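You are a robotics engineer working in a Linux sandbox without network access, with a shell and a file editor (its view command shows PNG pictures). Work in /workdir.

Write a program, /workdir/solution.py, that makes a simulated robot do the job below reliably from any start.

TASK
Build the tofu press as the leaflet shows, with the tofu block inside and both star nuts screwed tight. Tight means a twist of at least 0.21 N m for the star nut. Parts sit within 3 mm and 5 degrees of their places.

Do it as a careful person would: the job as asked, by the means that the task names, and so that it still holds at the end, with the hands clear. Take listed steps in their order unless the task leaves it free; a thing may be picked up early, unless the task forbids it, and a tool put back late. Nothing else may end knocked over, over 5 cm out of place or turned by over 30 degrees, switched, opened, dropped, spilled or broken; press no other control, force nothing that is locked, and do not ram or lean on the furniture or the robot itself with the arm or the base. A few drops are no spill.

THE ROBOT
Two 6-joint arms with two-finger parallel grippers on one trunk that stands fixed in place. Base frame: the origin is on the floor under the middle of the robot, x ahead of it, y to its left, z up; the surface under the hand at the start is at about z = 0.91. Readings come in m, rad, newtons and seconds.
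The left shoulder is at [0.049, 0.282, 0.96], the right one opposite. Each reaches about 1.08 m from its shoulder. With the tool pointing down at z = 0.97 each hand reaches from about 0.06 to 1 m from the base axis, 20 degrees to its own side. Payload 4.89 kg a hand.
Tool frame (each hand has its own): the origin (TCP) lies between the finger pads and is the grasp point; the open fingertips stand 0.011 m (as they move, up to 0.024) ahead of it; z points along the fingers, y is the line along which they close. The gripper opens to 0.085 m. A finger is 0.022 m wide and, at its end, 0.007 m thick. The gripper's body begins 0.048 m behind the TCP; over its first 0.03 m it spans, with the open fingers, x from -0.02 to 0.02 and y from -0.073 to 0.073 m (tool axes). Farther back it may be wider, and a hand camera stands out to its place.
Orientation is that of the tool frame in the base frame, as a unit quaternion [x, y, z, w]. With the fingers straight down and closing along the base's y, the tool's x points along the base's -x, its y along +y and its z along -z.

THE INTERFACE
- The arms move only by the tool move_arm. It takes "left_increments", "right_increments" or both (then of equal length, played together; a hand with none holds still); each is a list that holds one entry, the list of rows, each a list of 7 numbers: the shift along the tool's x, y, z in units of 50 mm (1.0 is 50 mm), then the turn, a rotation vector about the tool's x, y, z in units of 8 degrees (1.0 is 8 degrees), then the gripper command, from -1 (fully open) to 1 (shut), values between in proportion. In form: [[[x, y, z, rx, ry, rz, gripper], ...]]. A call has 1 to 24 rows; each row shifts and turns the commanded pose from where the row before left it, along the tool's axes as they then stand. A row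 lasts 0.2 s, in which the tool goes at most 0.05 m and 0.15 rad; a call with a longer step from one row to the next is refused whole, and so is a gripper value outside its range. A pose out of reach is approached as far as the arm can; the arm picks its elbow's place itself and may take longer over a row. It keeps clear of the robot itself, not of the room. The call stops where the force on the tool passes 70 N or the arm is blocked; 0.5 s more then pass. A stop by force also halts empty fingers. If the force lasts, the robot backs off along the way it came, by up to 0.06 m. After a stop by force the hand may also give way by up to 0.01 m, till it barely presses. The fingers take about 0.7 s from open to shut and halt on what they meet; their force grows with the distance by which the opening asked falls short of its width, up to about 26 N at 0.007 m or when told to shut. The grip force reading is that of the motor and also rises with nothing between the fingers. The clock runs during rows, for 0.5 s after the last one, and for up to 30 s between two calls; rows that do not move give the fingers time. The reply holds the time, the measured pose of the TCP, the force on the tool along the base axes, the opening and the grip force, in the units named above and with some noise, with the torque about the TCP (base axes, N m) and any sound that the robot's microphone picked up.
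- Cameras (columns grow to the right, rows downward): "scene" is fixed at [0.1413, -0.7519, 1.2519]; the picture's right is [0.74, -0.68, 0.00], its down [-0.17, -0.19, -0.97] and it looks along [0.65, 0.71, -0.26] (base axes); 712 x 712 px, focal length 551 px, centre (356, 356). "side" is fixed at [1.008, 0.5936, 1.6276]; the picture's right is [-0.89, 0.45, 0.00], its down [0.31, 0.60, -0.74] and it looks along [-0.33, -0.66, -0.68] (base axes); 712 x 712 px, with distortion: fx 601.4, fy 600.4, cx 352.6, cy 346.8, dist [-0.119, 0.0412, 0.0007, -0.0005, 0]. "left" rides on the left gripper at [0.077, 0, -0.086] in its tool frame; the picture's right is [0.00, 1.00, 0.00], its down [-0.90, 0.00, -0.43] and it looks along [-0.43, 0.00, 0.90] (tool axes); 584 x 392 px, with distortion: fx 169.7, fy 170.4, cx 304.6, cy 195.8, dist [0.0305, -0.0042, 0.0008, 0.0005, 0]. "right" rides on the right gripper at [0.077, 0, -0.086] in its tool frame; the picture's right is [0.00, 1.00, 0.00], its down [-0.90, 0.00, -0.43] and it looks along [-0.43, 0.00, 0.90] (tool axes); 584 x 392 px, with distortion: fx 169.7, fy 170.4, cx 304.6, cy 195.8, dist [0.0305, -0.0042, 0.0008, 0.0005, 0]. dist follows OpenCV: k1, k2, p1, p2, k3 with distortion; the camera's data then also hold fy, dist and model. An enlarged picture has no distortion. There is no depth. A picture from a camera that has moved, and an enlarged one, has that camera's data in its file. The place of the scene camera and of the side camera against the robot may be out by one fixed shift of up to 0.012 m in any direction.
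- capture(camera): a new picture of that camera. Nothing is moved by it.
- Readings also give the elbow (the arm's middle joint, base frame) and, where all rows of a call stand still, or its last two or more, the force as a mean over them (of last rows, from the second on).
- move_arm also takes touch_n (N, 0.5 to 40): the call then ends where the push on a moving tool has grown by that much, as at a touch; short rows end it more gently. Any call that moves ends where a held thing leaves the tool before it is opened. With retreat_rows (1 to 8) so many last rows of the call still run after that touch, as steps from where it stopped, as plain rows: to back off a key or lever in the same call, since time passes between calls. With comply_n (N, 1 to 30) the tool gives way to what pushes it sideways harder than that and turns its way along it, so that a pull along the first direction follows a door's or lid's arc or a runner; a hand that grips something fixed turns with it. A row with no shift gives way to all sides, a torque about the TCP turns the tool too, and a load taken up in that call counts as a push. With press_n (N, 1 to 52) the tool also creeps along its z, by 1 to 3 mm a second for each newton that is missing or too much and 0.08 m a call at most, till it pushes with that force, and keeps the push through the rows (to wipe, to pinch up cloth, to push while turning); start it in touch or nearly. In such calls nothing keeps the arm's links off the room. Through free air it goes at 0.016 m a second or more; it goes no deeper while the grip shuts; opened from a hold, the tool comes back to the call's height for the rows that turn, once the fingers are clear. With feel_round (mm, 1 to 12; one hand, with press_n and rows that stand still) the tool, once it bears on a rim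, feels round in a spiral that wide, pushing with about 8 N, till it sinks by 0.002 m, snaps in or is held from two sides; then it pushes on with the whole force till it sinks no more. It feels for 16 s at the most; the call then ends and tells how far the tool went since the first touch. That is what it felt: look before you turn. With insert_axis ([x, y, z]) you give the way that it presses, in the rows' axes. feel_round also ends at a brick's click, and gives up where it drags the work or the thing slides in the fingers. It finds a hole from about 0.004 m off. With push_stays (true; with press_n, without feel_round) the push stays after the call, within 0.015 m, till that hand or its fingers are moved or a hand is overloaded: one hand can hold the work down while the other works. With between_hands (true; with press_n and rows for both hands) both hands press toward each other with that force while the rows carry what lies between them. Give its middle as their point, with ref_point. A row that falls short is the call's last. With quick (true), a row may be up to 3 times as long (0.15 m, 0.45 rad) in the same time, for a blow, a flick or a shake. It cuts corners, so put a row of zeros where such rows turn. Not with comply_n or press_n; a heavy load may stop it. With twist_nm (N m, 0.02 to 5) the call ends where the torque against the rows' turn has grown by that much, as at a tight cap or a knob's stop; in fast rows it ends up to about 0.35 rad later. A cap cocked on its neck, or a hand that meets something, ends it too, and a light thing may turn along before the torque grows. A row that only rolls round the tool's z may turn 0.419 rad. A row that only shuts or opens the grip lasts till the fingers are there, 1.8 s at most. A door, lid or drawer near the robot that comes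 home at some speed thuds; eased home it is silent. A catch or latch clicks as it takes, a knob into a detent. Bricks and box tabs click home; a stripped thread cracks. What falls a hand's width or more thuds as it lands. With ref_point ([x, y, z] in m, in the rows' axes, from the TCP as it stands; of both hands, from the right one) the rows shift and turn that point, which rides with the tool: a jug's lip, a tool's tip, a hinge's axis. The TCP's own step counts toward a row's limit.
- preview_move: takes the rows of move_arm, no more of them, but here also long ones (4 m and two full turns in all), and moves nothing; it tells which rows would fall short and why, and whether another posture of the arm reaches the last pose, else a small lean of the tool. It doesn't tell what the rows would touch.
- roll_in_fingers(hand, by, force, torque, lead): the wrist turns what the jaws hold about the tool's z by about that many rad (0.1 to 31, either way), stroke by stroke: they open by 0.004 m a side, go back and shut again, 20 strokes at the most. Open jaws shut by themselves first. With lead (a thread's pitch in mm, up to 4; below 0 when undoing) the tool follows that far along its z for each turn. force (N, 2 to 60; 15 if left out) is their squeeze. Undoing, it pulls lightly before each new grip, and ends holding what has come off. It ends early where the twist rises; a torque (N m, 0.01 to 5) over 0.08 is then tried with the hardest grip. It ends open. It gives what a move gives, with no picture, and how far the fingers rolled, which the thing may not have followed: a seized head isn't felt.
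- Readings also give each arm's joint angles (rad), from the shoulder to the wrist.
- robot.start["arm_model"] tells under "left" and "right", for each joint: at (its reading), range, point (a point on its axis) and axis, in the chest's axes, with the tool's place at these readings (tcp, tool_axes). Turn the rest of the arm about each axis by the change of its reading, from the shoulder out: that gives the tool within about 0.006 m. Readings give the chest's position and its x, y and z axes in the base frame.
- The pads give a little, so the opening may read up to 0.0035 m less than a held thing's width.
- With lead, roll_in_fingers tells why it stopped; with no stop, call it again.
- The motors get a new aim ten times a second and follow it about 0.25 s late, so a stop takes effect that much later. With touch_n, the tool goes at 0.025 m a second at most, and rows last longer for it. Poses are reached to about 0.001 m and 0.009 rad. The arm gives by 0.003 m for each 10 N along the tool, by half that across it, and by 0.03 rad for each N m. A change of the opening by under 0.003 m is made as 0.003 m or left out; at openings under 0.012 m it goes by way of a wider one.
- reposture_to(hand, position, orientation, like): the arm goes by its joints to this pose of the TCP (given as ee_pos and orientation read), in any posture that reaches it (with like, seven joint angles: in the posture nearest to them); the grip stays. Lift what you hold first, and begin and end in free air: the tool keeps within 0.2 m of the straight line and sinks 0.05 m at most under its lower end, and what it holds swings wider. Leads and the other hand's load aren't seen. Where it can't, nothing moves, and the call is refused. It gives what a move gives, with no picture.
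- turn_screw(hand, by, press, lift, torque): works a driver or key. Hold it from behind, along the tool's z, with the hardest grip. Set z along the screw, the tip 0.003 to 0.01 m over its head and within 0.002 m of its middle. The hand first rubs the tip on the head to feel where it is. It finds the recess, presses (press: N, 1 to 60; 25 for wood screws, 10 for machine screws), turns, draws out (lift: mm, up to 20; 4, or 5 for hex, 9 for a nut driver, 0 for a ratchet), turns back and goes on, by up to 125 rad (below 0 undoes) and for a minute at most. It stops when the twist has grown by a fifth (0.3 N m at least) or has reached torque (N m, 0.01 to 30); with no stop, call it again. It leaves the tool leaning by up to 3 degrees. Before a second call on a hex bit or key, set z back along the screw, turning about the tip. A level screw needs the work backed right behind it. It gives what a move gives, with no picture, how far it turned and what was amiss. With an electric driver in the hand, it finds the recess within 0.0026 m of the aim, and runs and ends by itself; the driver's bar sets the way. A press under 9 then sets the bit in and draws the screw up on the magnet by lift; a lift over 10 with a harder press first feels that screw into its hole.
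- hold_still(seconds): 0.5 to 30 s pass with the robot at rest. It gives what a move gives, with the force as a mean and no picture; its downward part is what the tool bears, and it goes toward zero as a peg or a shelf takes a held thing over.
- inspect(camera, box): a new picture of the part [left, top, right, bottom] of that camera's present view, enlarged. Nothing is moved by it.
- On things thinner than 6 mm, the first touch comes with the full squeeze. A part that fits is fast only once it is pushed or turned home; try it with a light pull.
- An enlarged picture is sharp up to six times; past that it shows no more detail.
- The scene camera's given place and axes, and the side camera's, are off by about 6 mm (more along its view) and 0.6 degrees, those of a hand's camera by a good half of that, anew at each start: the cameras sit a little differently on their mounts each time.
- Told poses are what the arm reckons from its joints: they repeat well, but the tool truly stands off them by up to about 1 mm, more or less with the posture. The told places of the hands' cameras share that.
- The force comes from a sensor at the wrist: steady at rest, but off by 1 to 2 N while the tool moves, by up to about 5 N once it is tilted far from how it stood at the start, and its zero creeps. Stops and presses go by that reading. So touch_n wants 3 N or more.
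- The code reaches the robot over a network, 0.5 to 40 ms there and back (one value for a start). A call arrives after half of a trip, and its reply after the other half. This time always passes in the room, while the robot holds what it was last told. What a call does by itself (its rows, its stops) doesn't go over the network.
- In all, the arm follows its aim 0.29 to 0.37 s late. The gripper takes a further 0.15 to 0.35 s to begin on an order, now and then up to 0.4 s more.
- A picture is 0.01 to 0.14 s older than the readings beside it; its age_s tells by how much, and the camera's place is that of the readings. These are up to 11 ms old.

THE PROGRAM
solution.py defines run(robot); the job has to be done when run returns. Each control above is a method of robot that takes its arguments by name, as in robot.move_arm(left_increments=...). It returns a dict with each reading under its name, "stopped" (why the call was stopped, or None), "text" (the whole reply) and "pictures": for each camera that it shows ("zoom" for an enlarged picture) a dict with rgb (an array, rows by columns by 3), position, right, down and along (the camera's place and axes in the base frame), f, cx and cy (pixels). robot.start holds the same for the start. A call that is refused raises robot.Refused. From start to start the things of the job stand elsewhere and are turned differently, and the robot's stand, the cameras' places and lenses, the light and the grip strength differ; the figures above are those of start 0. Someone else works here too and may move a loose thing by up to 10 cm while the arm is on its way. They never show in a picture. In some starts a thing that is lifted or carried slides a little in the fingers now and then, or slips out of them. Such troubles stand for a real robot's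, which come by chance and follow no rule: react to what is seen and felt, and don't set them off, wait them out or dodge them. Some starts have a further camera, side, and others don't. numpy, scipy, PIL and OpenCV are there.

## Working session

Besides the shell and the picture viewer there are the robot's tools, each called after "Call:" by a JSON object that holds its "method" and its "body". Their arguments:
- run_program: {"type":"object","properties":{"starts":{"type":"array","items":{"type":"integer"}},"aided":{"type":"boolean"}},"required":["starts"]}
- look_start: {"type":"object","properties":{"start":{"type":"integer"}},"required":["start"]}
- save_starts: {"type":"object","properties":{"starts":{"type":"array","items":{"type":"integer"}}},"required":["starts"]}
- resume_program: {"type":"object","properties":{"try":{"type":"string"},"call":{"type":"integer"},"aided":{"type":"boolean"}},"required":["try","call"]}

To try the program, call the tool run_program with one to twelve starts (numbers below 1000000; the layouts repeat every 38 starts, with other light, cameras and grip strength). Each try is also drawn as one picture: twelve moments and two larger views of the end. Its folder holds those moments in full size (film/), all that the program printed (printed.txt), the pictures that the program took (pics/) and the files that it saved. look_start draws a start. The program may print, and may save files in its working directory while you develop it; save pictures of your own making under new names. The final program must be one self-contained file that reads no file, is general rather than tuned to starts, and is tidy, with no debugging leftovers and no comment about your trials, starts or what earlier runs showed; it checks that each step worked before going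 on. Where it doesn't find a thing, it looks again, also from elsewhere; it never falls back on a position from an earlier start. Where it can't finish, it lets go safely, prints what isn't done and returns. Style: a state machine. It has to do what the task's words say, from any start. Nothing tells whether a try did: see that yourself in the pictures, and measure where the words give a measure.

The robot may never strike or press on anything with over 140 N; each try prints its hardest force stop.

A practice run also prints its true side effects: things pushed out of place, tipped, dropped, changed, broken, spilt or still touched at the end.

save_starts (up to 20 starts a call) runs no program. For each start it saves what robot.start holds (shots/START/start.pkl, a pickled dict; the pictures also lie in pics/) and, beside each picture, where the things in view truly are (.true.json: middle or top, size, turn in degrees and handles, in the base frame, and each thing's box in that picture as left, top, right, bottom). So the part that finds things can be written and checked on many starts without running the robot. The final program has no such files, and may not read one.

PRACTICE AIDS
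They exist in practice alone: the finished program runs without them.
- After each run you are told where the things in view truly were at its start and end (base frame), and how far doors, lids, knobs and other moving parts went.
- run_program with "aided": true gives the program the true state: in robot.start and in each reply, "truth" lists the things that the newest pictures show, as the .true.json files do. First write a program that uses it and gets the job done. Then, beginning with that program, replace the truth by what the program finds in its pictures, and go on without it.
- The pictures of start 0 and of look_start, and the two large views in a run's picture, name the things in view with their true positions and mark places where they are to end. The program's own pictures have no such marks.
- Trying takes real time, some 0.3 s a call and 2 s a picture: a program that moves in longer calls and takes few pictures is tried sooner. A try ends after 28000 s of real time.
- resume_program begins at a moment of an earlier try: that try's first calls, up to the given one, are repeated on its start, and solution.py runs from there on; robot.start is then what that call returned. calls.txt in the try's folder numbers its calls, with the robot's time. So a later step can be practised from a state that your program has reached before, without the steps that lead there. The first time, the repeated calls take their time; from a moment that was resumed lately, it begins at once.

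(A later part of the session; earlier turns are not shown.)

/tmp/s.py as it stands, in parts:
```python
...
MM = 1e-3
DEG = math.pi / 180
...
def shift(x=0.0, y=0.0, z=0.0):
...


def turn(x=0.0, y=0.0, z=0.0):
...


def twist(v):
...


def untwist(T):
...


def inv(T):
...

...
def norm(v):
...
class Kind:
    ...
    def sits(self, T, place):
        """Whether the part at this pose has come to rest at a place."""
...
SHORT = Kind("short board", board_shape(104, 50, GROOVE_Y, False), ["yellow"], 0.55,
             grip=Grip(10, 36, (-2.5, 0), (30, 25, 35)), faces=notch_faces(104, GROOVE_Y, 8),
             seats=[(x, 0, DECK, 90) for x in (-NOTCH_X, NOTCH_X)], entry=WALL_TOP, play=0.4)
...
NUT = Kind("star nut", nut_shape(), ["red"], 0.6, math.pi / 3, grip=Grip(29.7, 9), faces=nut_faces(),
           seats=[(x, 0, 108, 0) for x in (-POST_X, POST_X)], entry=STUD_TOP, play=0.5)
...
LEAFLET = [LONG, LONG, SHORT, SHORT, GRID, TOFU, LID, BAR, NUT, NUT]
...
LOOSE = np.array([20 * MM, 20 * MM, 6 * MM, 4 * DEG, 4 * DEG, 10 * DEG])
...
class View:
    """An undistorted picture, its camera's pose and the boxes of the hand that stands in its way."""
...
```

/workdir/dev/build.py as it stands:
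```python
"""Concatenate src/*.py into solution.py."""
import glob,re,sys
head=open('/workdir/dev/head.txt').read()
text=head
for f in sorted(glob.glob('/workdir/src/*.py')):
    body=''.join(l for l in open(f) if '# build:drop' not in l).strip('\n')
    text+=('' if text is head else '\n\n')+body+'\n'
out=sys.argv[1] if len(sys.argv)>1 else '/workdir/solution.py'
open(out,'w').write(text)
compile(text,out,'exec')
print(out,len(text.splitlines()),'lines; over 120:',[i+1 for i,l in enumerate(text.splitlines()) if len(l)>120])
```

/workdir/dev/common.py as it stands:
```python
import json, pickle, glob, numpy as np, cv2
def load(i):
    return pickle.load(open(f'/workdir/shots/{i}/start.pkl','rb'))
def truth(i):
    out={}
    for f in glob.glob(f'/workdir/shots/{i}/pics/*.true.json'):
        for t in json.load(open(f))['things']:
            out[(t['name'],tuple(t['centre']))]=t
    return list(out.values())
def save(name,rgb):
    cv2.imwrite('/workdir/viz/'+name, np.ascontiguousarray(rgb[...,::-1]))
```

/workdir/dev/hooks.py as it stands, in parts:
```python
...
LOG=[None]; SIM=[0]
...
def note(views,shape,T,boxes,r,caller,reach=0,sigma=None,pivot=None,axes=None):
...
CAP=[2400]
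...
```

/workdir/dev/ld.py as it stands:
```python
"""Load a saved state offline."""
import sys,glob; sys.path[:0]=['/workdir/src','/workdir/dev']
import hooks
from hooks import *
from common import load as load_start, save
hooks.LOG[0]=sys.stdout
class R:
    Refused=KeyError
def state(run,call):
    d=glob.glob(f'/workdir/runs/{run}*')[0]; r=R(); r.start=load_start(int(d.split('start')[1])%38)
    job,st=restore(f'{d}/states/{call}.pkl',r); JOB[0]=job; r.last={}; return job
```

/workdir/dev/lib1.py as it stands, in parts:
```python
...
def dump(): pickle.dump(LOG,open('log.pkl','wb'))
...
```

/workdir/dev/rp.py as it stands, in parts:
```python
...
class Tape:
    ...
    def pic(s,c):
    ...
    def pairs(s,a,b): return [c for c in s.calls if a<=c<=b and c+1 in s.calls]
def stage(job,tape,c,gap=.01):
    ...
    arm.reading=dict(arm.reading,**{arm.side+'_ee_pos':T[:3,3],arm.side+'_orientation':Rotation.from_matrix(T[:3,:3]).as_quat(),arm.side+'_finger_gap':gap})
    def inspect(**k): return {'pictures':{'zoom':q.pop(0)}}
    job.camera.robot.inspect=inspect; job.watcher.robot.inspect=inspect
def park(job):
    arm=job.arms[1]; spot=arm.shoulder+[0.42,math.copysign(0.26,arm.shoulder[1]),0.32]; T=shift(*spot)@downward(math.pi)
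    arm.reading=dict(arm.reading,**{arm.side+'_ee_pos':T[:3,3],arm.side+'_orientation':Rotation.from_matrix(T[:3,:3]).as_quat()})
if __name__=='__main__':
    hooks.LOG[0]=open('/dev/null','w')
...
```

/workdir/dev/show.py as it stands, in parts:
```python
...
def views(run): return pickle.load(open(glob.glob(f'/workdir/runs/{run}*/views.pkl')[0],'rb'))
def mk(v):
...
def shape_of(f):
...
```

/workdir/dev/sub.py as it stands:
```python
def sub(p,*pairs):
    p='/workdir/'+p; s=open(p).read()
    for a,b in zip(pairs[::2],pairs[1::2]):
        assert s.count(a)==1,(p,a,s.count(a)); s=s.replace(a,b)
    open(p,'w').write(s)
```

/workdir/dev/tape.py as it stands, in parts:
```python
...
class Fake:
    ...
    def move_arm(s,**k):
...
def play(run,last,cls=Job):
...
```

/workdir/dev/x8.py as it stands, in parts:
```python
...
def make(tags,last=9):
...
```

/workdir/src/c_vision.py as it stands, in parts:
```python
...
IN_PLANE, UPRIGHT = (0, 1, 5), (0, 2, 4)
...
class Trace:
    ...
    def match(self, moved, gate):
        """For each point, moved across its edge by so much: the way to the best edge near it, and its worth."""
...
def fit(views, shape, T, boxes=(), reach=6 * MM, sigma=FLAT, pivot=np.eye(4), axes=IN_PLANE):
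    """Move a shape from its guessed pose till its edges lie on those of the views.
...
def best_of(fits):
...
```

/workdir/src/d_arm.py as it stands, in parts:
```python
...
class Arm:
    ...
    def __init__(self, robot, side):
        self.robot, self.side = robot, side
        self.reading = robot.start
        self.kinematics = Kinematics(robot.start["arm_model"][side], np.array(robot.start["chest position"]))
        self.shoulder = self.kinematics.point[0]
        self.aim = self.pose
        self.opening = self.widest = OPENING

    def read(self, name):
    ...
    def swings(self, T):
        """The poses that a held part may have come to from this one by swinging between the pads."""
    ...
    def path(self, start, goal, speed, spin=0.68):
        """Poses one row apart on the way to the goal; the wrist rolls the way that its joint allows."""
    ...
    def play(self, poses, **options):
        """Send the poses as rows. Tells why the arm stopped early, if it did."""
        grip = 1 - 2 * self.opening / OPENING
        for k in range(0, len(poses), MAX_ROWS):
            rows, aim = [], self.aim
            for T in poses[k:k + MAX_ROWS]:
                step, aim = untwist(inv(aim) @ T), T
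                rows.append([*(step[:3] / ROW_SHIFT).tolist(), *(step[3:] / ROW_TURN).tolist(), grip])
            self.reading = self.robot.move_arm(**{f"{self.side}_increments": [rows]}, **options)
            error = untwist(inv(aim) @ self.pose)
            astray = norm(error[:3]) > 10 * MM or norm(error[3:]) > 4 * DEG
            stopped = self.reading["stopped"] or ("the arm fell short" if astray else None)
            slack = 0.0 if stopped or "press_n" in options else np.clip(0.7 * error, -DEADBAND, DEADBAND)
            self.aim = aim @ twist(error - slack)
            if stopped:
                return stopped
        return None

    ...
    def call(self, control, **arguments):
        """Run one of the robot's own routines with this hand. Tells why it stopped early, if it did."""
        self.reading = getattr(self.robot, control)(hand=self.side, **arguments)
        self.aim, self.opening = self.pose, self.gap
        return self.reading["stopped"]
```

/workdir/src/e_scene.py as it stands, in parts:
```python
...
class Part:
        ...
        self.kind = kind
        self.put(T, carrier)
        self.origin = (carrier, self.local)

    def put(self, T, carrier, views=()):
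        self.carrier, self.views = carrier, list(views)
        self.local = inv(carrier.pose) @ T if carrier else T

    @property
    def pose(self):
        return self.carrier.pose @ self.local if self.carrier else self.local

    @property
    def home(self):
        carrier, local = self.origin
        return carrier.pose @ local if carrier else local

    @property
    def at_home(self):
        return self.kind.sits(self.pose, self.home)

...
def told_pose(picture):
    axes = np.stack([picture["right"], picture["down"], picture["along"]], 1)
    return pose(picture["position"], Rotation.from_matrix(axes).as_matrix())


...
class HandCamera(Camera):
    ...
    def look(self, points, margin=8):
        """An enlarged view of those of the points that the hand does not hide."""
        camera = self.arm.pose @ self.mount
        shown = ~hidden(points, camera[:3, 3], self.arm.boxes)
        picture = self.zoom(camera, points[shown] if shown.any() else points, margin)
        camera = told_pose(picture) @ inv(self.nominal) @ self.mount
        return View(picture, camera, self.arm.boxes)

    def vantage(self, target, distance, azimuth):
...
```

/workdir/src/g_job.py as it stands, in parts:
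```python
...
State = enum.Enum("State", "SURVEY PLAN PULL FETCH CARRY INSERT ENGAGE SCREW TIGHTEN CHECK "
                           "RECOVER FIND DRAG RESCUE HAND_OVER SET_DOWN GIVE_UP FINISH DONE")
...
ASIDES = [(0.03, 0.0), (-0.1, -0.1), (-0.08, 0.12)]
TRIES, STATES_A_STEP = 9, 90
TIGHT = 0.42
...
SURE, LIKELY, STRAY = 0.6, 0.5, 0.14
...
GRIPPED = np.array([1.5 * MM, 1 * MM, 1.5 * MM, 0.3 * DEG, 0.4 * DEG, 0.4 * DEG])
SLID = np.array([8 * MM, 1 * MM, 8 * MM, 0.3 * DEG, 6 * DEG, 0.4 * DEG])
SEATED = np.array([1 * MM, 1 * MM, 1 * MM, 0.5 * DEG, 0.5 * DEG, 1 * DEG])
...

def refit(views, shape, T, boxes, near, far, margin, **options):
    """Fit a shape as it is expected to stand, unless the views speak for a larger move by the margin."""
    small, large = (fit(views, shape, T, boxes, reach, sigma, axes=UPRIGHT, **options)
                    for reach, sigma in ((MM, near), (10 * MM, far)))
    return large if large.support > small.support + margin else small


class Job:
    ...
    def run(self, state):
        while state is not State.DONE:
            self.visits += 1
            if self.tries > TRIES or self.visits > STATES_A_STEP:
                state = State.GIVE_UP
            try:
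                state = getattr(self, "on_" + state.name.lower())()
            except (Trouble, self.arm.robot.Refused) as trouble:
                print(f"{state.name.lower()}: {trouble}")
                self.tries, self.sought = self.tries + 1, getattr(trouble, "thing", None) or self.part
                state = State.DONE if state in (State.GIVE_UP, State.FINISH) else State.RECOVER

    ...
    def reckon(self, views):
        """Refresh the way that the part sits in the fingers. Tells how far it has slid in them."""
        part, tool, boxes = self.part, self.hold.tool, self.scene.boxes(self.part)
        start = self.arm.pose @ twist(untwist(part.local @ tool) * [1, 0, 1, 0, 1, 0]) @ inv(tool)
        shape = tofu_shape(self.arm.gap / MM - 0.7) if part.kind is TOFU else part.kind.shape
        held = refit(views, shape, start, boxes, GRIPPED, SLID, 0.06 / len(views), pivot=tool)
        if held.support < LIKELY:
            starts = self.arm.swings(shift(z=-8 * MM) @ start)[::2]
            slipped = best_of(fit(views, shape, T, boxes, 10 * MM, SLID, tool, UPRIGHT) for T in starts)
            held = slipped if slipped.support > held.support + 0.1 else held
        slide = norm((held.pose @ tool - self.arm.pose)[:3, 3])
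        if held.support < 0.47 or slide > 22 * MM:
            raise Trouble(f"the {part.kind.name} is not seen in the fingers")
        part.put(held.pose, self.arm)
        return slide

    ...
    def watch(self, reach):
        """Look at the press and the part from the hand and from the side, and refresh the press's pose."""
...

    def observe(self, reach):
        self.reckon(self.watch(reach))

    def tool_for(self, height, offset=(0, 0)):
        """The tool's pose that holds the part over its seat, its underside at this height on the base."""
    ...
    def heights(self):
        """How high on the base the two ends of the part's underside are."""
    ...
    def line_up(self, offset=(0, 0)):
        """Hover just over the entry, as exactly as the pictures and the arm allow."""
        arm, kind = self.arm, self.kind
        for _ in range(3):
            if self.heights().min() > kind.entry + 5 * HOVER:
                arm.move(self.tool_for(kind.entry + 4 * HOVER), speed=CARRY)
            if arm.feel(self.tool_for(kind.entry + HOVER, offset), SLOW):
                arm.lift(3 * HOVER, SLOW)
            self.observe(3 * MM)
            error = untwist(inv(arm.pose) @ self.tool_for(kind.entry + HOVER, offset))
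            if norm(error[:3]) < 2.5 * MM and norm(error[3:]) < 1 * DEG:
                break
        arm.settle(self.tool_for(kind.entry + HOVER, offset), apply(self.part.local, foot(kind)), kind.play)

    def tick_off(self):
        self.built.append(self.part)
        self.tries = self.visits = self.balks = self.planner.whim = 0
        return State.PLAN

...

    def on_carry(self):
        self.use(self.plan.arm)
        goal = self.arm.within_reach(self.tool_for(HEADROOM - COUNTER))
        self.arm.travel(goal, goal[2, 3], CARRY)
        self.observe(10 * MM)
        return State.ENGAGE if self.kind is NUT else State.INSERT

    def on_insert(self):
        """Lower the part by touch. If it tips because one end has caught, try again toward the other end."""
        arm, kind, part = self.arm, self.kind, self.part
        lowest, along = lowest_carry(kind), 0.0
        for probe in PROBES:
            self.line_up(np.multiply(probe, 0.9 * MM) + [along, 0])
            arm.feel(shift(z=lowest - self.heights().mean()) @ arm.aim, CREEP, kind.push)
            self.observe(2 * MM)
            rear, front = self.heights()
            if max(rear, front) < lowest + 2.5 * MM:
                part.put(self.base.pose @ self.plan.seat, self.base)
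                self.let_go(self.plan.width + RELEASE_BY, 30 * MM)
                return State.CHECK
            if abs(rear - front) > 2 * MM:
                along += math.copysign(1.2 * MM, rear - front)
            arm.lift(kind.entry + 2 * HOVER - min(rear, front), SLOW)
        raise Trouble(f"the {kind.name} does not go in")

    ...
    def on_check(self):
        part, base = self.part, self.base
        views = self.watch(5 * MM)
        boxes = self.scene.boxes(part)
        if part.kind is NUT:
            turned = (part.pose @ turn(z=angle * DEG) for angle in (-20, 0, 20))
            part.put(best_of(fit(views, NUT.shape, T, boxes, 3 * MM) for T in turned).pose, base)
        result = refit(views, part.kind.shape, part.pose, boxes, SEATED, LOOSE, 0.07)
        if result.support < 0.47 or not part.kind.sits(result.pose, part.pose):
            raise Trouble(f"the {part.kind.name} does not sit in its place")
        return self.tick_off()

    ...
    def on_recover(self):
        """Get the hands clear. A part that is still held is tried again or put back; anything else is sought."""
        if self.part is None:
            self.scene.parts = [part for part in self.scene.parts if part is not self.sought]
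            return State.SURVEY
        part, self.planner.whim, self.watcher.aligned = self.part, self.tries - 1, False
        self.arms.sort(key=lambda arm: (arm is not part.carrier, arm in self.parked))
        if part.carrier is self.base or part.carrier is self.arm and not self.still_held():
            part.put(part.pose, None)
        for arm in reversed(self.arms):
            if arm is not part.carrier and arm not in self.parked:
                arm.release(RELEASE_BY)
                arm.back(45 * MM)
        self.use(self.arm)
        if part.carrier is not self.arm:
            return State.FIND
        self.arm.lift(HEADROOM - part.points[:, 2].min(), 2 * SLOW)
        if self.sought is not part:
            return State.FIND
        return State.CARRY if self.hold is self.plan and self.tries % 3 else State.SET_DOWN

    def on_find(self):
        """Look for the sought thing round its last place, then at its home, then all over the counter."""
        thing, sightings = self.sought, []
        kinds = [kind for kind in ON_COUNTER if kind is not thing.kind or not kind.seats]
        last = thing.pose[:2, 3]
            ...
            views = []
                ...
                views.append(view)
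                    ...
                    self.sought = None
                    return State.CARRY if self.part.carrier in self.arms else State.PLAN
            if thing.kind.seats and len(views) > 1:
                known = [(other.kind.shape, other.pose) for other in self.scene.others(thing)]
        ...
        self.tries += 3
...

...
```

```bash
cd /workdir && cat > dev/t3.py <<'EOF'
import sys; sys.path.insert(0,'/workdir/dev')
from tape import *
hooks.LOG[0]=open('/dev/null','w')
job=play('053_start114',46); tape=Tape('053_start114')
keep=job.part.local; b=job.base.local; w=job.watcher.pose; hooks.LOG[0]=sys.stdout
for gap,real in ((.01,0),(.0099,0),(.01,1)):
    job.part.local=keep; job.base.local=b; job.watcher.pose=w; job.watcher.aligned=True
    stage(job,tape,50,gap); T=job.arm.pose
    if real: job.arm.reading['left_ee_pos']=np.array([0.7625, -0.0903, 0.9769]); job.arm.reading['left_orientation']=np.array([0.914, 0.314, 0.244, -0.087])
    print(untwist(inv(T)@job.arm.pose)/U)
    job.observe(2*MM); print(job.heights()/MM-14,job.watcher.aligned)
pickle.dump(hooks.VIEWS[-2:],open('/tmp/v.pkl','wb'))
EOF
python dev/t3.py 2>&1 | cut -c1-150 | sed 's/  */ /g'| tail -22
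```

```text
[ 0. 0. 0. -0. -0. 0.]
[46] v16 watch base r2 sup 0.71 firm 0.70 seen 0.55 d [ 0.19 -0. 0.35 0.04 0.07 -0.04] 
[46] v17 align base r3 sup 0.77 firm 0.67 seen 0.79 d [-0.27 -0.02 -0.19 0. -0. 0.05] 
[46] v16+17 reckon long board r1 sup 0.71 firm 0.67 seen 0.58 d [ 0.05 -0.3 0.37 0.01 0.13 -0.35] 
[46] v16+17 reckon long board r10 sup 0.71 firm 0.65 seen 0.58 d [ 0.27 -0.21 0.93 0.07 0.55 -0.36] 
[46] part in seat [-0.76 -0.3 0.64 -0.39 0.54 -0.18] in hand [ 0.8 -0.39 -0.82 -0.19 0.51 0.3 ]
[1.27 0. ] True
[ 0. 0. 0. -0. -0. 0.]
[46] v18 watch base r2 sup 0.71 firm 0.70 seen 0.55 d [ 0.19 -0. 0.35 0.04 0.08 -0.04] 
[46] v19 align base r3 sup 0.77 firm 0.67 seen 0.79 d [-0.28 -0.02 -0.19 0. -0.01 0.05] 
[46] v18+19 reckon long board r1 sup 0.71 firm 0.67 seen 0.58 d [ 0.04 -0.3 0.36 0.01 0.13 -0.35] 
[46] v18+19 reckon long board r10 sup 0.71 firm 0.65 seen 0.58 d [ 0.26 -0.22 0.91 0.07 0.54 -0.36] 
[46] part in seat [-0.77 -0.31 0.62 -0.39 0.53 -0.18] in hand [ 0.8 -0.39 -0.8 -0.18 0.51 0.3 ]
[ 1.25 -0.01] True
[-0.04 0.5 0.05 -0.08 0.06 -0.06]
[46] v20 watch base r2 sup 0.69 firm 0.68 seen 0.58 d [ 0.21 0.03 0.31 0.03 0.07 -0.06] 
[46] v21 align base r3 sup 0.77 firm 0.67 seen 0.79 d [-0.28 -0.04 -0.16 0.01 -0. 0.07] 
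[46] v20+21 reckon long board r1 sup 0.57 firm 0.56 seen 0.52 d [-0.08 -0.25 -0.11 0.31 -0.13 -0.07] 
[46] v20+21 reckon long board r10 sup 0.61 firm 0.61 seen 0.57 d [ 2.32 -0.23 3.74 0.29 -1.84 0.04] 
[46] part in seat [ 1.5 0.41 3.97 -0. -1.38 0.25] in hand [ 2.28 -0.5 -4.3 -0.23 -1.46 -0.18]
[2.33 5.61] True
```

```bash
cd /workdir && cat > dev/t4.py <<'EOF'
import sys; sys.path.insert(0,'/workdir/dev')
from show import *
from g_job import *
import collections,time
rows=collections.defaultdict(list)
for run in sys.argv[1:]:
    V=views(run)
    for i,v in enumerate(V[:-1]):
        fs=[f for f in v['fits'] if f['caller']=='reckon']
        if len(fs)<2: continue
        two=[f for f in V[i+1]['fits'] if f['caller']=='reckon' and np.array_equal(f['T'],fs[0]['T'])]
        if not two: continue
        f=fs[0]; vs=[]
        for w,g in ((v,f),(V[i+1],two[0])):
            view,_=mk(w); view.camera=g['camera']; vs.append(view)
        sh=shape_of(f); T=f['T']; old=fs[1]['result'] if fs[1]['result'][1]>f['result'][1]+.03 else f['result']
        rs=[fit(vs,sh,T@shift(0,y*MM),f['boxes'],MM,GRIPPED,f['pivot'],UPRIGHT) for y in(0,-.8,.8)]
        small=best_of(rs); large=fit(vs,sh,small.pose,f['boxes'],10*MM,SLID,f['pivot'],UPRIGHT)
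        new=large if large.support>small.support+.03 else small
        d=untwist(inv(old[0])@new.pose)/U
        rows[f['name']].append((new.support-old[1],*np.abs(d)))
        if new.support-old[1]>.04 or new.support-old[1]<-.02: print(run,i,f['name'],'%.2f -> %.2f'%(old[1],new.support),d)
for k,v in rows.items():
    v=np.array(v); print(k,len(v),'gain',np.percentile(v[:,0],[0,50,90,100]),'d90',np.percentile(v[:,1:],90,axis=0))
EOF
timeout 570 python dev/t4.py 046_start75 046_start76 046_start78 046_start79 046_start80 046_start81 046_start82 046_start83 046_start84 054_start114 2>&1 | sed 's/  */ /g' | tail -40
```

```text
046_start81 65 tofu 0.48 -> 0.65 [-1.58 -0.74 1.56 -0.13 0.82 0.16]
046_start82 64 tofu 0.65 -> 0.63 [-0.17 0. 0.04 -0.01 0.57 -0.05]
long board 61 gain [-0. 0. 0. 0.] d90 [0.04 0.03 0.03 0.02 0.01 0.01]
short board 54 gain [-0. 0. 0. 0.01] d90 [0.03 0.08 0.02 0.11 0.01 0.02]
drain grid 27 gain [-0. 0. 0. 0.] d90 [0. 0.01 0. 0.02 0. 0.02]
tofu 27 gain [-0.02 0. 0.02 0.17] d90 [0.15 0.11 0.17 0.07 0.27 0.1 ]
lid 27 gain [-0.01 0. 0. 0. ] d90 [0.01 0.01 0.01 0.02 0.01 0.02]
bar 27 gain [-0. 0. 0.01 0.01] d90 [0.51 0.14 0.13 0.05 0.09 0.08]
star nut 36 gain [-0. 0. 0.01 0.01] d90 [0.02 0.07 0.02 0.02 0.01 0.01]
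```

```bash
cd /workdir && cat > dev/ed1.py <<'EOF'
import sys; sys.path.insert(0,'dev')
from sub import sub
sub('src/d_arm.py',
'''        self.reading = robot.start
        self.kinematics''','''        self.note(robot.start)
        self.kinematics''',
'''    @property
    def pose(self):
        return pose(self.read("ee_pos"), Rotation.from_quat(self.read("orientation")).as_matrix())

''','''    def note(self, reading):
        self.reading = reading
        self.pose = pose(self.read("ee_pos"), Rotation.from_quat(self.read("orientation")).as_matrix())

''',
'''            self.reading = self.robot.move_arm(**{f"{self.side}_increments": [rows]}, **options)
''','''            self.note(self.robot.move_arm(**{f"{self.side}_increments": [rows]}, **options))
''',
'''        self.reading = getattr(self.robot, control)(hand=self.side, **arguments)
''','''        self.note(getattr(self.robot, control)(hand=self.side, **arguments))
''')
sub('src/e_scene.py',
'''        """An enlarged view of those of the points that the hand does not hide."""
''','''        """An enlarged view of those of the points that the hand does not hide. It tells the arm's pose anew."""
''',
'''        camera = told_pose(picture) @ inv(self.nominal) @ self.mount
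        return View(picture, camera, self.arm.boxes)
''','''        self.arm.pose = told_pose(picture) @ inv(self.nominal)
        return View(picture, self.arm.pose @ self.mount, self.arm.boxes)
''')
sub('src/g_job.py',
'TRIES, STATES_A_STEP = 9, 90','TRIES, STATES_A_STEP = 9, 25',
'''def refit(views, shape, T, boxes, near, far, margin, **options):
    """Fit a shape as it is expected to stand, unless the views speak for a larger move by the margin."""
    small, large = (fit(views, shape, T, boxes, reach, sigma, axes=UPRIGHT, **options)
                    for reach, sigma in ((MM, near), (10 * MM, far)))
''','''def refit(views, shape, starts, boxes, near, far, margin, pivot=np.eye(4)):
    """Fit a shape as it is expected to stand, unless the views speak for a larger move by the margin."""
    small = best_of(fit(views, shape, T, boxes, MM, near, pivot, UPRIGHT) for T in starts)
    large = fit(views, shape, small.pose, boxes, 10 * MM, far, pivot, UPRIGHT)
''',
'self.visits > STATES_A_STEP:','self.visits > STATES_A_STEP * (self.step + 4):',
'self.tries = self.visits = self.balks = self.planner.whim = 0','self.tries = self.balks = self.planner.whim = 0',
'''        start = self.arm.pose @ twist(untwist(part.local @ tool) * [1, 0, 1, 0, 1, 0]) @ inv(tool)
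''','''        local = twist(untwist(part.local @ tool) * [1, 0, 1, 0, 1, 0]) @ inv(tool)
        starts = [self.arm.pose @ shift(0, y * MM) @ local for y in (0, -0.8, 0.8)]
''',
'''        held = refit(views, shape, start, boxes, GRIPPED, SLID, 0.06 / len(views), pivot=tool)
        if held.support < LIKELY:
            starts = self.arm.swings(shift(z=-8 * MM) @ start)[::2]
''','''        held = refit(views, shape, starts, boxes, GRIPPED, SLID, 0.06 / len(views), tool)
        if held.support < LIKELY:
            starts = self.arm.swings(shift(z=-8 * MM) @ starts[0])[::2]
''',
'''    def observe(self, reach):
        self.reckon(self.watch(reach))

''','''    def seated(self, part, views):
        """Whether the views show a part where it has been built in."""
        result = refit(views, part.kind.shape, [part.pose], self.scene.boxes(part), SEATED, LOOSE, 0.07)
        return result.support > 0.47 and part.kind.sits(result.pose, part.pose)

''',
'            self.observe(3 * MM)\n','            self.reckon(self.watch(3 * MM))\n',
'            self.observe(2 * MM)\n','            self.reckon(self.watch(2 * MM))\n',
'''    def on_carry(self):
''','''    def on_carry(self):
        """Bring the part over its seat. Till a short board locks the long ones, a mishap may have tipped them."""
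''',
'''        self.observe(10 * MM)
''','''        views = self.watch(10 * MM)
        self.reckon(views)
        for board in self.built if self.tries and self.step <= LEAFLET.index(SHORT) else []:
            if not self.seated(board, views):
                print(f"carry: a {board.kind.name} has to be set in again")
                self.built.remove(board)
                board.put(board.pose, None)
                self.plan = None
                return State.SET_DOWN
''',
'< lowest + 2.5 * MM:','< lowest + 3 * MM:',
'''        part, base = self.part, self.base
        views = self.watch(5 * MM)
        boxes = self.scene.boxes(part)
        if part.kind is NUT:
            turned = (part.pose @ turn(z=angle * DEG) for angle in (-20, 0, 20))
            part.put(best_of(fit(views, NUT.shape, T, boxes, 3 * MM) for T in turned).pose, base)
        result = refit(views, part.kind.shape, part.pose, boxes, SEATED, LOOSE, 0.07)
        if result.support < 0.47 or not part.kind.sits(result.pose, part.pose):
''','''        part, views = self.part, self.watch(5 * MM)
        if part.kind is NUT:
            turned = (part.pose @ turn(z=angle * DEG) for angle in (-20, 0, 20))
            part.put(best_of(fit(views, NUT.shape, T, self.scene.boxes(part), 3 * MM) for T in turned).pose, self.base)
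        if not self.seated(part, views):
''',
'''        if self.sought is not part:
            return State.FIND
        return State.CARRY if self.hold is self.plan and self.tries % 3 else State.SET_DOWN
''','''        return self.resume() if self.sought is part else State.FIND

    def resume(self):
        if self.part.carrier not in self.arms:
            return State.PLAN
        return State.CARRY if self.hold is self.plan and self.tries % 3 else State.SET_DOWN
''',
'''                    return State.CARRY if self.part.carrier in self.arms else State.PLAN
''','''                    return self.resume()
''')
sub('dev/ld.py',"JOB[0]=job;","JOB[0]=job; [a.note(a.reading) for a in job.arms if not hasattr(a,'pose')];")
sub('dev/rp.py',"    def inspect(**k)","    arm.note(arm.reading)\n    def inspect(**k)",
"_orientation':Rotation.from_matrix(T[:3,:3]).as_quat()})\nif","_orientation':Rotation.from_matrix(T[:3,:3]).as_quat()}); arm.note(arm.reading)\nif")
EOF
python dev/ed1.py && python dev/build.py /tmp/s.py && grep -n "observe" src/*.py | head; grep -c . /dev/null; grep "== CARRY" runs/054_start109/log.txt
cat > dev/t5.py <<'EOF'
import sys; sys.path.insert(0,'/workdir/dev')
from rp import *
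tape=Tape('053_start109')
L=[l for l in open('/workdir/runs/054_start109/log.txt') if '== INSERT step 2' in l][0]
job=state('054_start109',int(L[1:L.index(']')])); park(job)
for c in [c for c in tape.pairs(60,420) if tape.pic(c)['position'][2]>1.16]:
    if norm(np.array(tape.pic(c+1)['position'])-tape.pic(184)['position'])>.01: continue
    job.watcher.aligned=False; stage(job,tape,c)
    try: views=job.watch(10*MM)
    except Trouble as e: print(c,e); continue
    print('CALL',c,len(views),[job.seated(b,views) for b in job.built])
EOF
python dev/t5.py 2>&1 | grep "CALL\|seated\|rror" | cut -c1-150 | sed 's/  */ /g'| tail -40
```

```text
/tmp/s.py 2159 lines; over 120: []
0
[24] == CARRY step 0 right sim 72.1 real 96 cpu 24
[46] == CARRY step 1 right sim 102.0 real 150 cpu 28
[67] == CARRY step 2 right sim 129.5 real 197 cpu 30
[71] v0+1 seated long board r10 sup 0.44 firm 0.33 seen 0.80 d [-1.58 0.18 -0.08 0.16 0.28 0.24] 
[71] v0+1 seated long board r10 sup 0.22 firm 0.16 seen 0.49 d [12.89 2.09 -0.86 1.06 17.2 -0.22] 
CALL 98 2 [False, False]
[71] v2+3 seated long board r10 sup 0.38 firm 0.29 seen 0.78 d [ 0.21 0.11 0.12 0.2 -0.46 -0.28] 
[71] v2+3 seated long board r10 sup 0.73 firm 0.71 seen 0.62 d [ 0.02 -0.02 -0.02 -0.03 -0.01 -0. ] 
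CALL 125 2 [False, np.True_]
[71] v4+5 seated long board r10 sup 0.38 firm 0.26 seen 0.79 d [ 0.16 0.14 -0.22 -0.05 -0.62 -0.34] 
[71] v4+5 seated long board r10 sup 0.71 firm 0.66 seen 0.63 d [ 0.02 -0.03 -0.01 -0.05 -0.01 -0. ] 
CALL 183 2 [False, np.True_]
[71] v6+7 seated long board r10 sup 0.40 firm 0.18 seen 0.80 d [-3.64 0.02 0.3 0.25 0.21 0.15] 
[71] v6+7 seated long board r10 sup 0.71 firm 0.70 seen 0.62 d [ 0.05 -0.04 -0.03 -0.07 -0.01 -0.01] 
CALL 236 2 [False, np.True_]
[71] v8+9 seated long board r10 sup 0.39 firm 0.31 seen 0.79 d [ 2.62 -0.07 -0.31 -0.32 0.18 0.16] 
[71] v8+9 seated long board r10 sup 0.66 firm 0.65 seen 0.63 d [ 0.1 0.15 0.01 0.18 -0.04 0. ] 
CALL 307 2 [False, np.True_]
[71] v10+11 seated long board r10 sup 0.41 firm 0.26 seen 0.79 d [-3.25 -0.26 2.6 -0.09 0.02 0.04] 
[71] v10+11 seated long board r10 sup 0.68 firm 0.67 seen 0.62 d [ 0.02 0.05 0.02 0.08 -0.02 0. ] 
CALL 367 2 [False, np.True_]
```

```bash
cd /workdir && cat > dev/t6.py <<'EOF'
import sys,re; sys.path.insert(0,'/workdir/dev')
from ld import *
import show
hooks.LOG[0]=open('/dev/null','w')
out=[]
for d in sorted(glob.glob('/workdir/runs/04[6-9]*/log.txt')+glob.glob('/workdir/runs/05*/log.txt')):
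    run=d.split('/')[3]; V=None
    for l in open(d):
        m=re.match(r'\[(\d+)\] == INSERT step ([12]) ',l)
        if not m: continue
        try:
            V=V or show.views(run); c=int(m[1]); job=state(run,c)
        except Exception as e: continue
        vs=[v for v in V if v['call'] in(c-1,c)]
        vs=[show.mk(v)[0] for v in vs if any(f['caller']=='reckon' for f in v['fits'])]
        for b in job.built:
            r=refit(vs,LONG.shape,[b.pose],job.scene.boxes(b),SEATED,LOOSE,.07)
            out.append(r.support)
            if r.support<.58 or not LONG.sits(r.pose,b.pose): print(run,c,len(vs),'%.2f seen %.2f'%(r.support,r.seen),untwist(inv(b.pose)@r.pose)/U)
print(len(out),np.percentile(out,[0,2,5,25,50,100]))
EOF
timeout 570 python dev/t6.py 2>&1 | tail -20 | sed 's/  */ /g'
```

```text
Traceback (most recent call last):
 File "/workdir/dev/t6.py", line 17, in <module>
 r=refit(vs,LONG.shape,[b.pose],job.scene.boxes(b),SEATED,LOOSE,.07)
 File "/workdir/src/g_job.py", line 32, in refit
 small = best_of(fit(views, shape, T, boxes, MM, near, pivot, UPRIGHT) for T in starts)
 File "/workdir/src/c_vision.py", line 176, in best_of
 return max(fits, key=lambda result: result.support)
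 File "/workdir/src/g_job.py", line 32, in <genexpr>
 small = best_of(fit(views, shape, T, boxes, MM, near, pivot, UPRIGHT) for T in starts)
 ~~~^^^^^^^^^^^^^^^^^^^^^^^^^^^^^^^^^^^^^^^^^^^^^^^^^^
 File "/workdir/dev/hooks.py", line 35, in fit_
 if caller not in('<lambda>','gone'): note(views,shape,T,boxes,r,caller,reach,sigma,pivot,axes)
 ~~~~^^^^^^^^^^^^^^^^^^^^^^^^^^^^^^^^^^^^^^^^^^^^^^^^^^^^^
 File "/workdir/dev/hooks.py", line 41, in note
 P(f" v{'+'.join(str(v.log['n']) for v in views)} {caller} {name_of(shape)} r{reach/MM:.0f} sup {r.support:.2f} firm {r.firm:.2f} seen {r.seen:.2f} d",untwist(inv(T)@r.pose)/U, np.round(r.pose[:3,3],3).tolist() if caller=='scan' else '')
 ~~~~~~~~^^^^^^^^^^^^^^^^^^^^^^^^^^^^^^^^
 File "/workdir/dev/hooks.py", line 41, in <genexpr>
 P(f" v{'+'.join(str(v.log['n']) for v in views)} {caller} {name_of(shape)} r{reach/MM:.0f} sup {r.support:.2f} firm {r.firm:.2f} seen {r.seen:.2f} d",untwist(inv(T)@r.pose)/U, np.round(r.pose[:3,3],3).tolist() if caller=='scan' else '')
 ^^^^^
AttributeError: 'View' object has no attribute 'log'
```

```bash
cd /workdir && sed -i 's/^out=\[\]/out=[]; g_job.fit=hooks._fit/' dev/t6.py && timeout 570 python dev/t6.py 2>&1 | tail -20 | sed 's/  */ /g' | cut -c1-150
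```

```text
050_start90 65 2 0.51 seen 0.82 [-1.08 -0.45 0.56 0.09 -0.1 0.16]
92 [0.51 0.6 0.62 0.64 0.68 0.81]
```

```bash
cd /workdir && cat > dev/ed1.py <<'EOF'
import sys; sys.path.insert(0,'dev')
from sub import sub
sub('src/g_job.py',
'def seated(self, part, views):','def seated(self, part, views, proof):',
'return result.support > 0.47 and part.kind.sits(result.pose, part.pose)','return result.support > proof and part.kind.sits(result.pose, part.pose)',
'self.seated(board, views):','self.seated(board, views, 0.52):',
'self.seated(part, views):','self.seated(part, views, 0.47):')
EOF
python dev/ed1.py; grep "== INSERT step 2" runs/054_start109/log.txt
cat > solution.py <<'EOF'
import sys; sys.path.insert(0,'/workdir/dev')
import x8, hooks
from x8 import *
_r=hooks.restore
def restore(path,robot):
    job,st=_r(path,robot)
    for a in job.arms: a.note(robot.start); a.aim=a.pose
    job.tries=1; job.watcher.aligned=False
    return job,State.CARRY
hooks.restore=restore
def run(robot):
    hooks.CAP[0]=1200
    hooks.run(robot,job=make([],2),resume='/workdir/runs/054_start109/states/71.pkl')
EOF
ls runs/054_start109/states
```

```text
[71] == INSERT step 2 right sim 139.8 real 215 cpu 31
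0.pkl
16.pkl
24.pkl
27.pkl
37.pkl
39.pkl
46.pkl
49.pkl
58.pkl
60.pkl
67.pkl
71.pkl
82.pkl
84.pkl
```

Call:
{"method": "resume_program", "body": {"try": "053_start109", "call": 124, "aided": true}}

```text
start 109: the program ran to its end; ended at 703 s after 114 calls; force stops 0; side effects: none; picture: runs/056_start109/film.png
truly, at the start (base frame, m): press base middle [0.608, -0.014, 0.967], turned 46.0 degrees; long mould board middle [0.755, 0.133, 0.943], turned -133.0 degrees; short mould board middle [0.691, 0.194, 0.94], turned -133.0 degrees; long mould board middle [0.787, 0.103, 0.943], turned -133.0 degrees; short mould board middle [0.723, 0.164, 0.94], turned -133.0 degrees; drain grid middle [0.391, -0.247, 0.914], turned -151.0 degrees; tofu block middle [0.395, -0.04, 0.931], turned -131.0 degrees; pressing lid middle [0.462, -0.141, 0.926], turned -37.0 degrees; press bar middle [0.515, 0.108, 0.917], turned -135.0 degrees; star nut middle [0.357, -0.146, 0.921], turned 142.0 degrees; star nut middle [0.291, -0.166, 0.921], turned 150.0 degrees; tofu dish middle [0.395, -0.04, 0.915], turned -131.0 degrees; trivet middle [0.566, -0.325, 0.919], turned -135.0 degrees; measuring jug middle [0.728, -0.162, 0.982], turned -105.0 degrees; board rack middle [0.739, 0.149, 0.916], turned -133.0 degrees; kitchen scale tare button middle [0.777, 0.008, 0.929], slid to -0.0 (shut 0.0, open 0.002)
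truly, at the end (base frame, m): press base middle [0.608, -0.014, 0.967], turned 46.0 degrees; long mould board middle [0.584, 0.01, 0.952], turned -134.0 degrees; short mould board middle [0.703, 0.181, 0.94], turned -133.0 degrees; long mould board middle [0.633, -0.037, 0.952], turned -134.0 degrees; short mould board middle [0.645, 0.022, 0.955], turned 136.0 degrees; drain grid middle [0.391, -0.247, 0.914], turned -151.0 degrees; tofu block middle [0.395, -0.04, 0.931], turned -131.0 degrees; pressing lid middle [0.462, -0.141, 0.926], turned -37.0 degrees; press bar middle [0.515, 0.108, 0.917], turned -135.0 degrees; star nut middle [0.357, -0.146, 0.921], turned 142.0 degrees; star nut middle [0.291, -0.166, 0.921], turned 150.0 degrees
truly, parts that move: kitchen scale tare button slides from 0 (shut) to 2 (open) mm: -0 at the start, -0 to -0 on the way, -0 at the end; dial turns from 0 (shut) to 355 (open) degrees: 0 at the start, 0 to 0 on the way, 0 at the end
carry: a long board has to be set in again
fetch: the long board is not where it was
The press is built.
```

```bash
cd /workdir && python dev/build.py && python -c "import solution; print('ok')" && wc -l solution.py && cp solution.py keep/sol057.py && diff keep/sol053.py solution.py | head -300
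```

```text
/workdir/solution.py 2159 lines; over 120: []
ok
2159 solution.py
931c931
<         self.reading = robot.start
---
>         self.note(robot.start)
940,942c940,942
<     @property
<     def pose(self):
<         return pose(self.read("ee_pos"), Rotation.from_quat(self.read("orientation")).as_matrix())
---
>     def note(self, reading):
>         self.reading = reading
>         self.pose = pose(self.read("ee_pos"), Rotation.from_quat(self.read("orientation")).as_matrix())
991c991
<             self.reading = self.robot.move_arm(**{f"{self.side}_increments": [rows]}, **options)
---
>             self.note(self.robot.move_arm(**{f"{self.side}_increments": [rows]}, **options))
1052c1052
<         self.reading = getattr(self.robot, control)(hand=self.side, **arguments)
---
>         self.note(getattr(self.robot, control)(hand=self.side, **arguments))
1258c1258
<         """An enlarged view of those of the points that the hand does not hide."""
---
>         """An enlarged view of those of the points that the hand does not hide. It tells the arm's pose anew."""
1262,1263c1262,1263
<         camera = told_pose(picture) @ inv(self.nominal) @ self.mount
<         return View(picture, camera, self.arm.boxes)
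---
>         self.arm.pose = told_pose(picture) @ inv(self.nominal)
>         return View(picture, self.arm.pose @ self.mount, self.arm.boxes)
1615c1615
< TRIES, STATES_A_STEP = 9, 90
---
> TRIES, STATES_A_STEP = 9, 25
1632c1632
< def refit(views, shape, T, boxes, near, far, margin, **options):
---
> def refit(views, shape, starts, boxes, near, far, margin, pivot=np.eye(4)):
1634,1635c1634,1635
<     small, large = (fit(views, shape, T, boxes, reach, sigma, axes=UPRIGHT, **options)
<                     for reach, sigma in ((MM, near), (10 * MM, far)))
---
>     small = best_of(fit(views, shape, T, boxes, MM, near, pivot, UPRIGHT) for T in starts)
>     large = fit(views, shape, small.pose, boxes, 10 * MM, far, pivot, UPRIGHT)
1661c1661
<             if self.tries > TRIES or self.visits > STATES_A_STEP:
---
>             if self.tries > TRIES or self.visits > STATES_A_STEP * (self.step + 4):
1792c1792,1793
<         start = self.arm.pose @ twist(untwist(part.local @ tool) * [1, 0, 1, 0, 1, 0]) @ inv(tool)
---
>         local = twist(untwist(part.local @ tool) * [1, 0, 1, 0, 1, 0]) @ inv(tool)
>         starts = [self.arm.pose @ shift(0, y * MM) @ local for y in (0, -0.8, 0.8)]
1794c1795
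<         held = refit(views, shape, start, boxes, GRIPPED, SLID, 0.06 / len(views), pivot=tool)
---
>         held = refit(views, shape, starts, boxes, GRIPPED, SLID, 0.06 / len(views), tool)
1796c1797
<             starts = self.arm.swings(shift(z=-8 * MM) @ start)[::2]
---
>             starts = self.arm.swings(shift(z=-8 * MM) @ starts[0])[::2]
1858,1859c1859,1862
<     def observe(self, reach):
<         self.reckon(self.watch(reach))
---
>     def seated(self, part, views, proof):
>         """Whether the views show a part where it has been built in."""
>         result = refit(views, part.kind.shape, [part.pose], self.scene.boxes(part), SEATED, LOOSE, 0.07)
>         return result.support > proof and part.kind.sits(result.pose, part.pose)
1878c1881
<             self.observe(3 * MM)
---
>             self.reckon(self.watch(3 * MM))
1886c1889
<         self.tries = self.visits = self.balks = self.planner.whim = 0
---
>         self.tries = self.balks = self.planner.whim = 0
1948a1952
>         """Bring the part over its seat. Till a short board locks the long ones, a mishap may have tipped them."""
1952c1956,1964
<         self.observe(10 * MM)
---
>         views = self.watch(10 * MM)
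>         self.reckon(views)
>         for board in self.built if self.tries and self.step <= LEAFLET.index(SHORT) else []:
>             if not self.seated(board, views, 0.52):
>                 print(f"carry: a {board.kind.name} has to be set in again")
>                 self.built.remove(board)
>                 board.put(board.pose, None)
>                 self.plan = None
>                 return State.SET_DOWN
1962c1974
<             self.observe(2 * MM)
---
>             self.reckon(self.watch(2 * MM))
1964c1976
<             if max(rear, front) < lowest + 2.5 * MM:
---
>             if max(rear, front) < lowest + 3 * MM:
2001,2003c2013
<         part, base = self.part, self.base
<         views = self.watch(5 * MM)
<         boxes = self.scene.boxes(part)
---
>         part, views = self.part, self.watch(5 * MM)
2006,2008c2016,2017
<             part.put(best_of(fit(views, NUT.shape, T, boxes, 3 * MM) for T in turned).pose, base)
<         result = refit(views, part.kind.shape, part.pose, boxes, SEATED, LOOSE, 0.07)
<         if result.support < 0.47 or not part.kind.sits(result.pose, part.pose):
---
>             part.put(best_of(fit(views, NUT.shape, T, self.scene.boxes(part), 3 * MM) for T in turned).pose, self.base)
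>         if not self.seated(part, views, 0.47):
2036,2037c2045,2049
<         if self.sought is not part:
<             return State.FIND
---
>         return self.resume() if self.sought is part else State.FIND
> 
>     def resume(self):
>         if self.part.carrier not in self.arms:
>             return State.PLAN
2051c2063
<                     return State.CARRY if self.part.carrier in self.arms else State.PLAN
---
>                     return self.resume()
```

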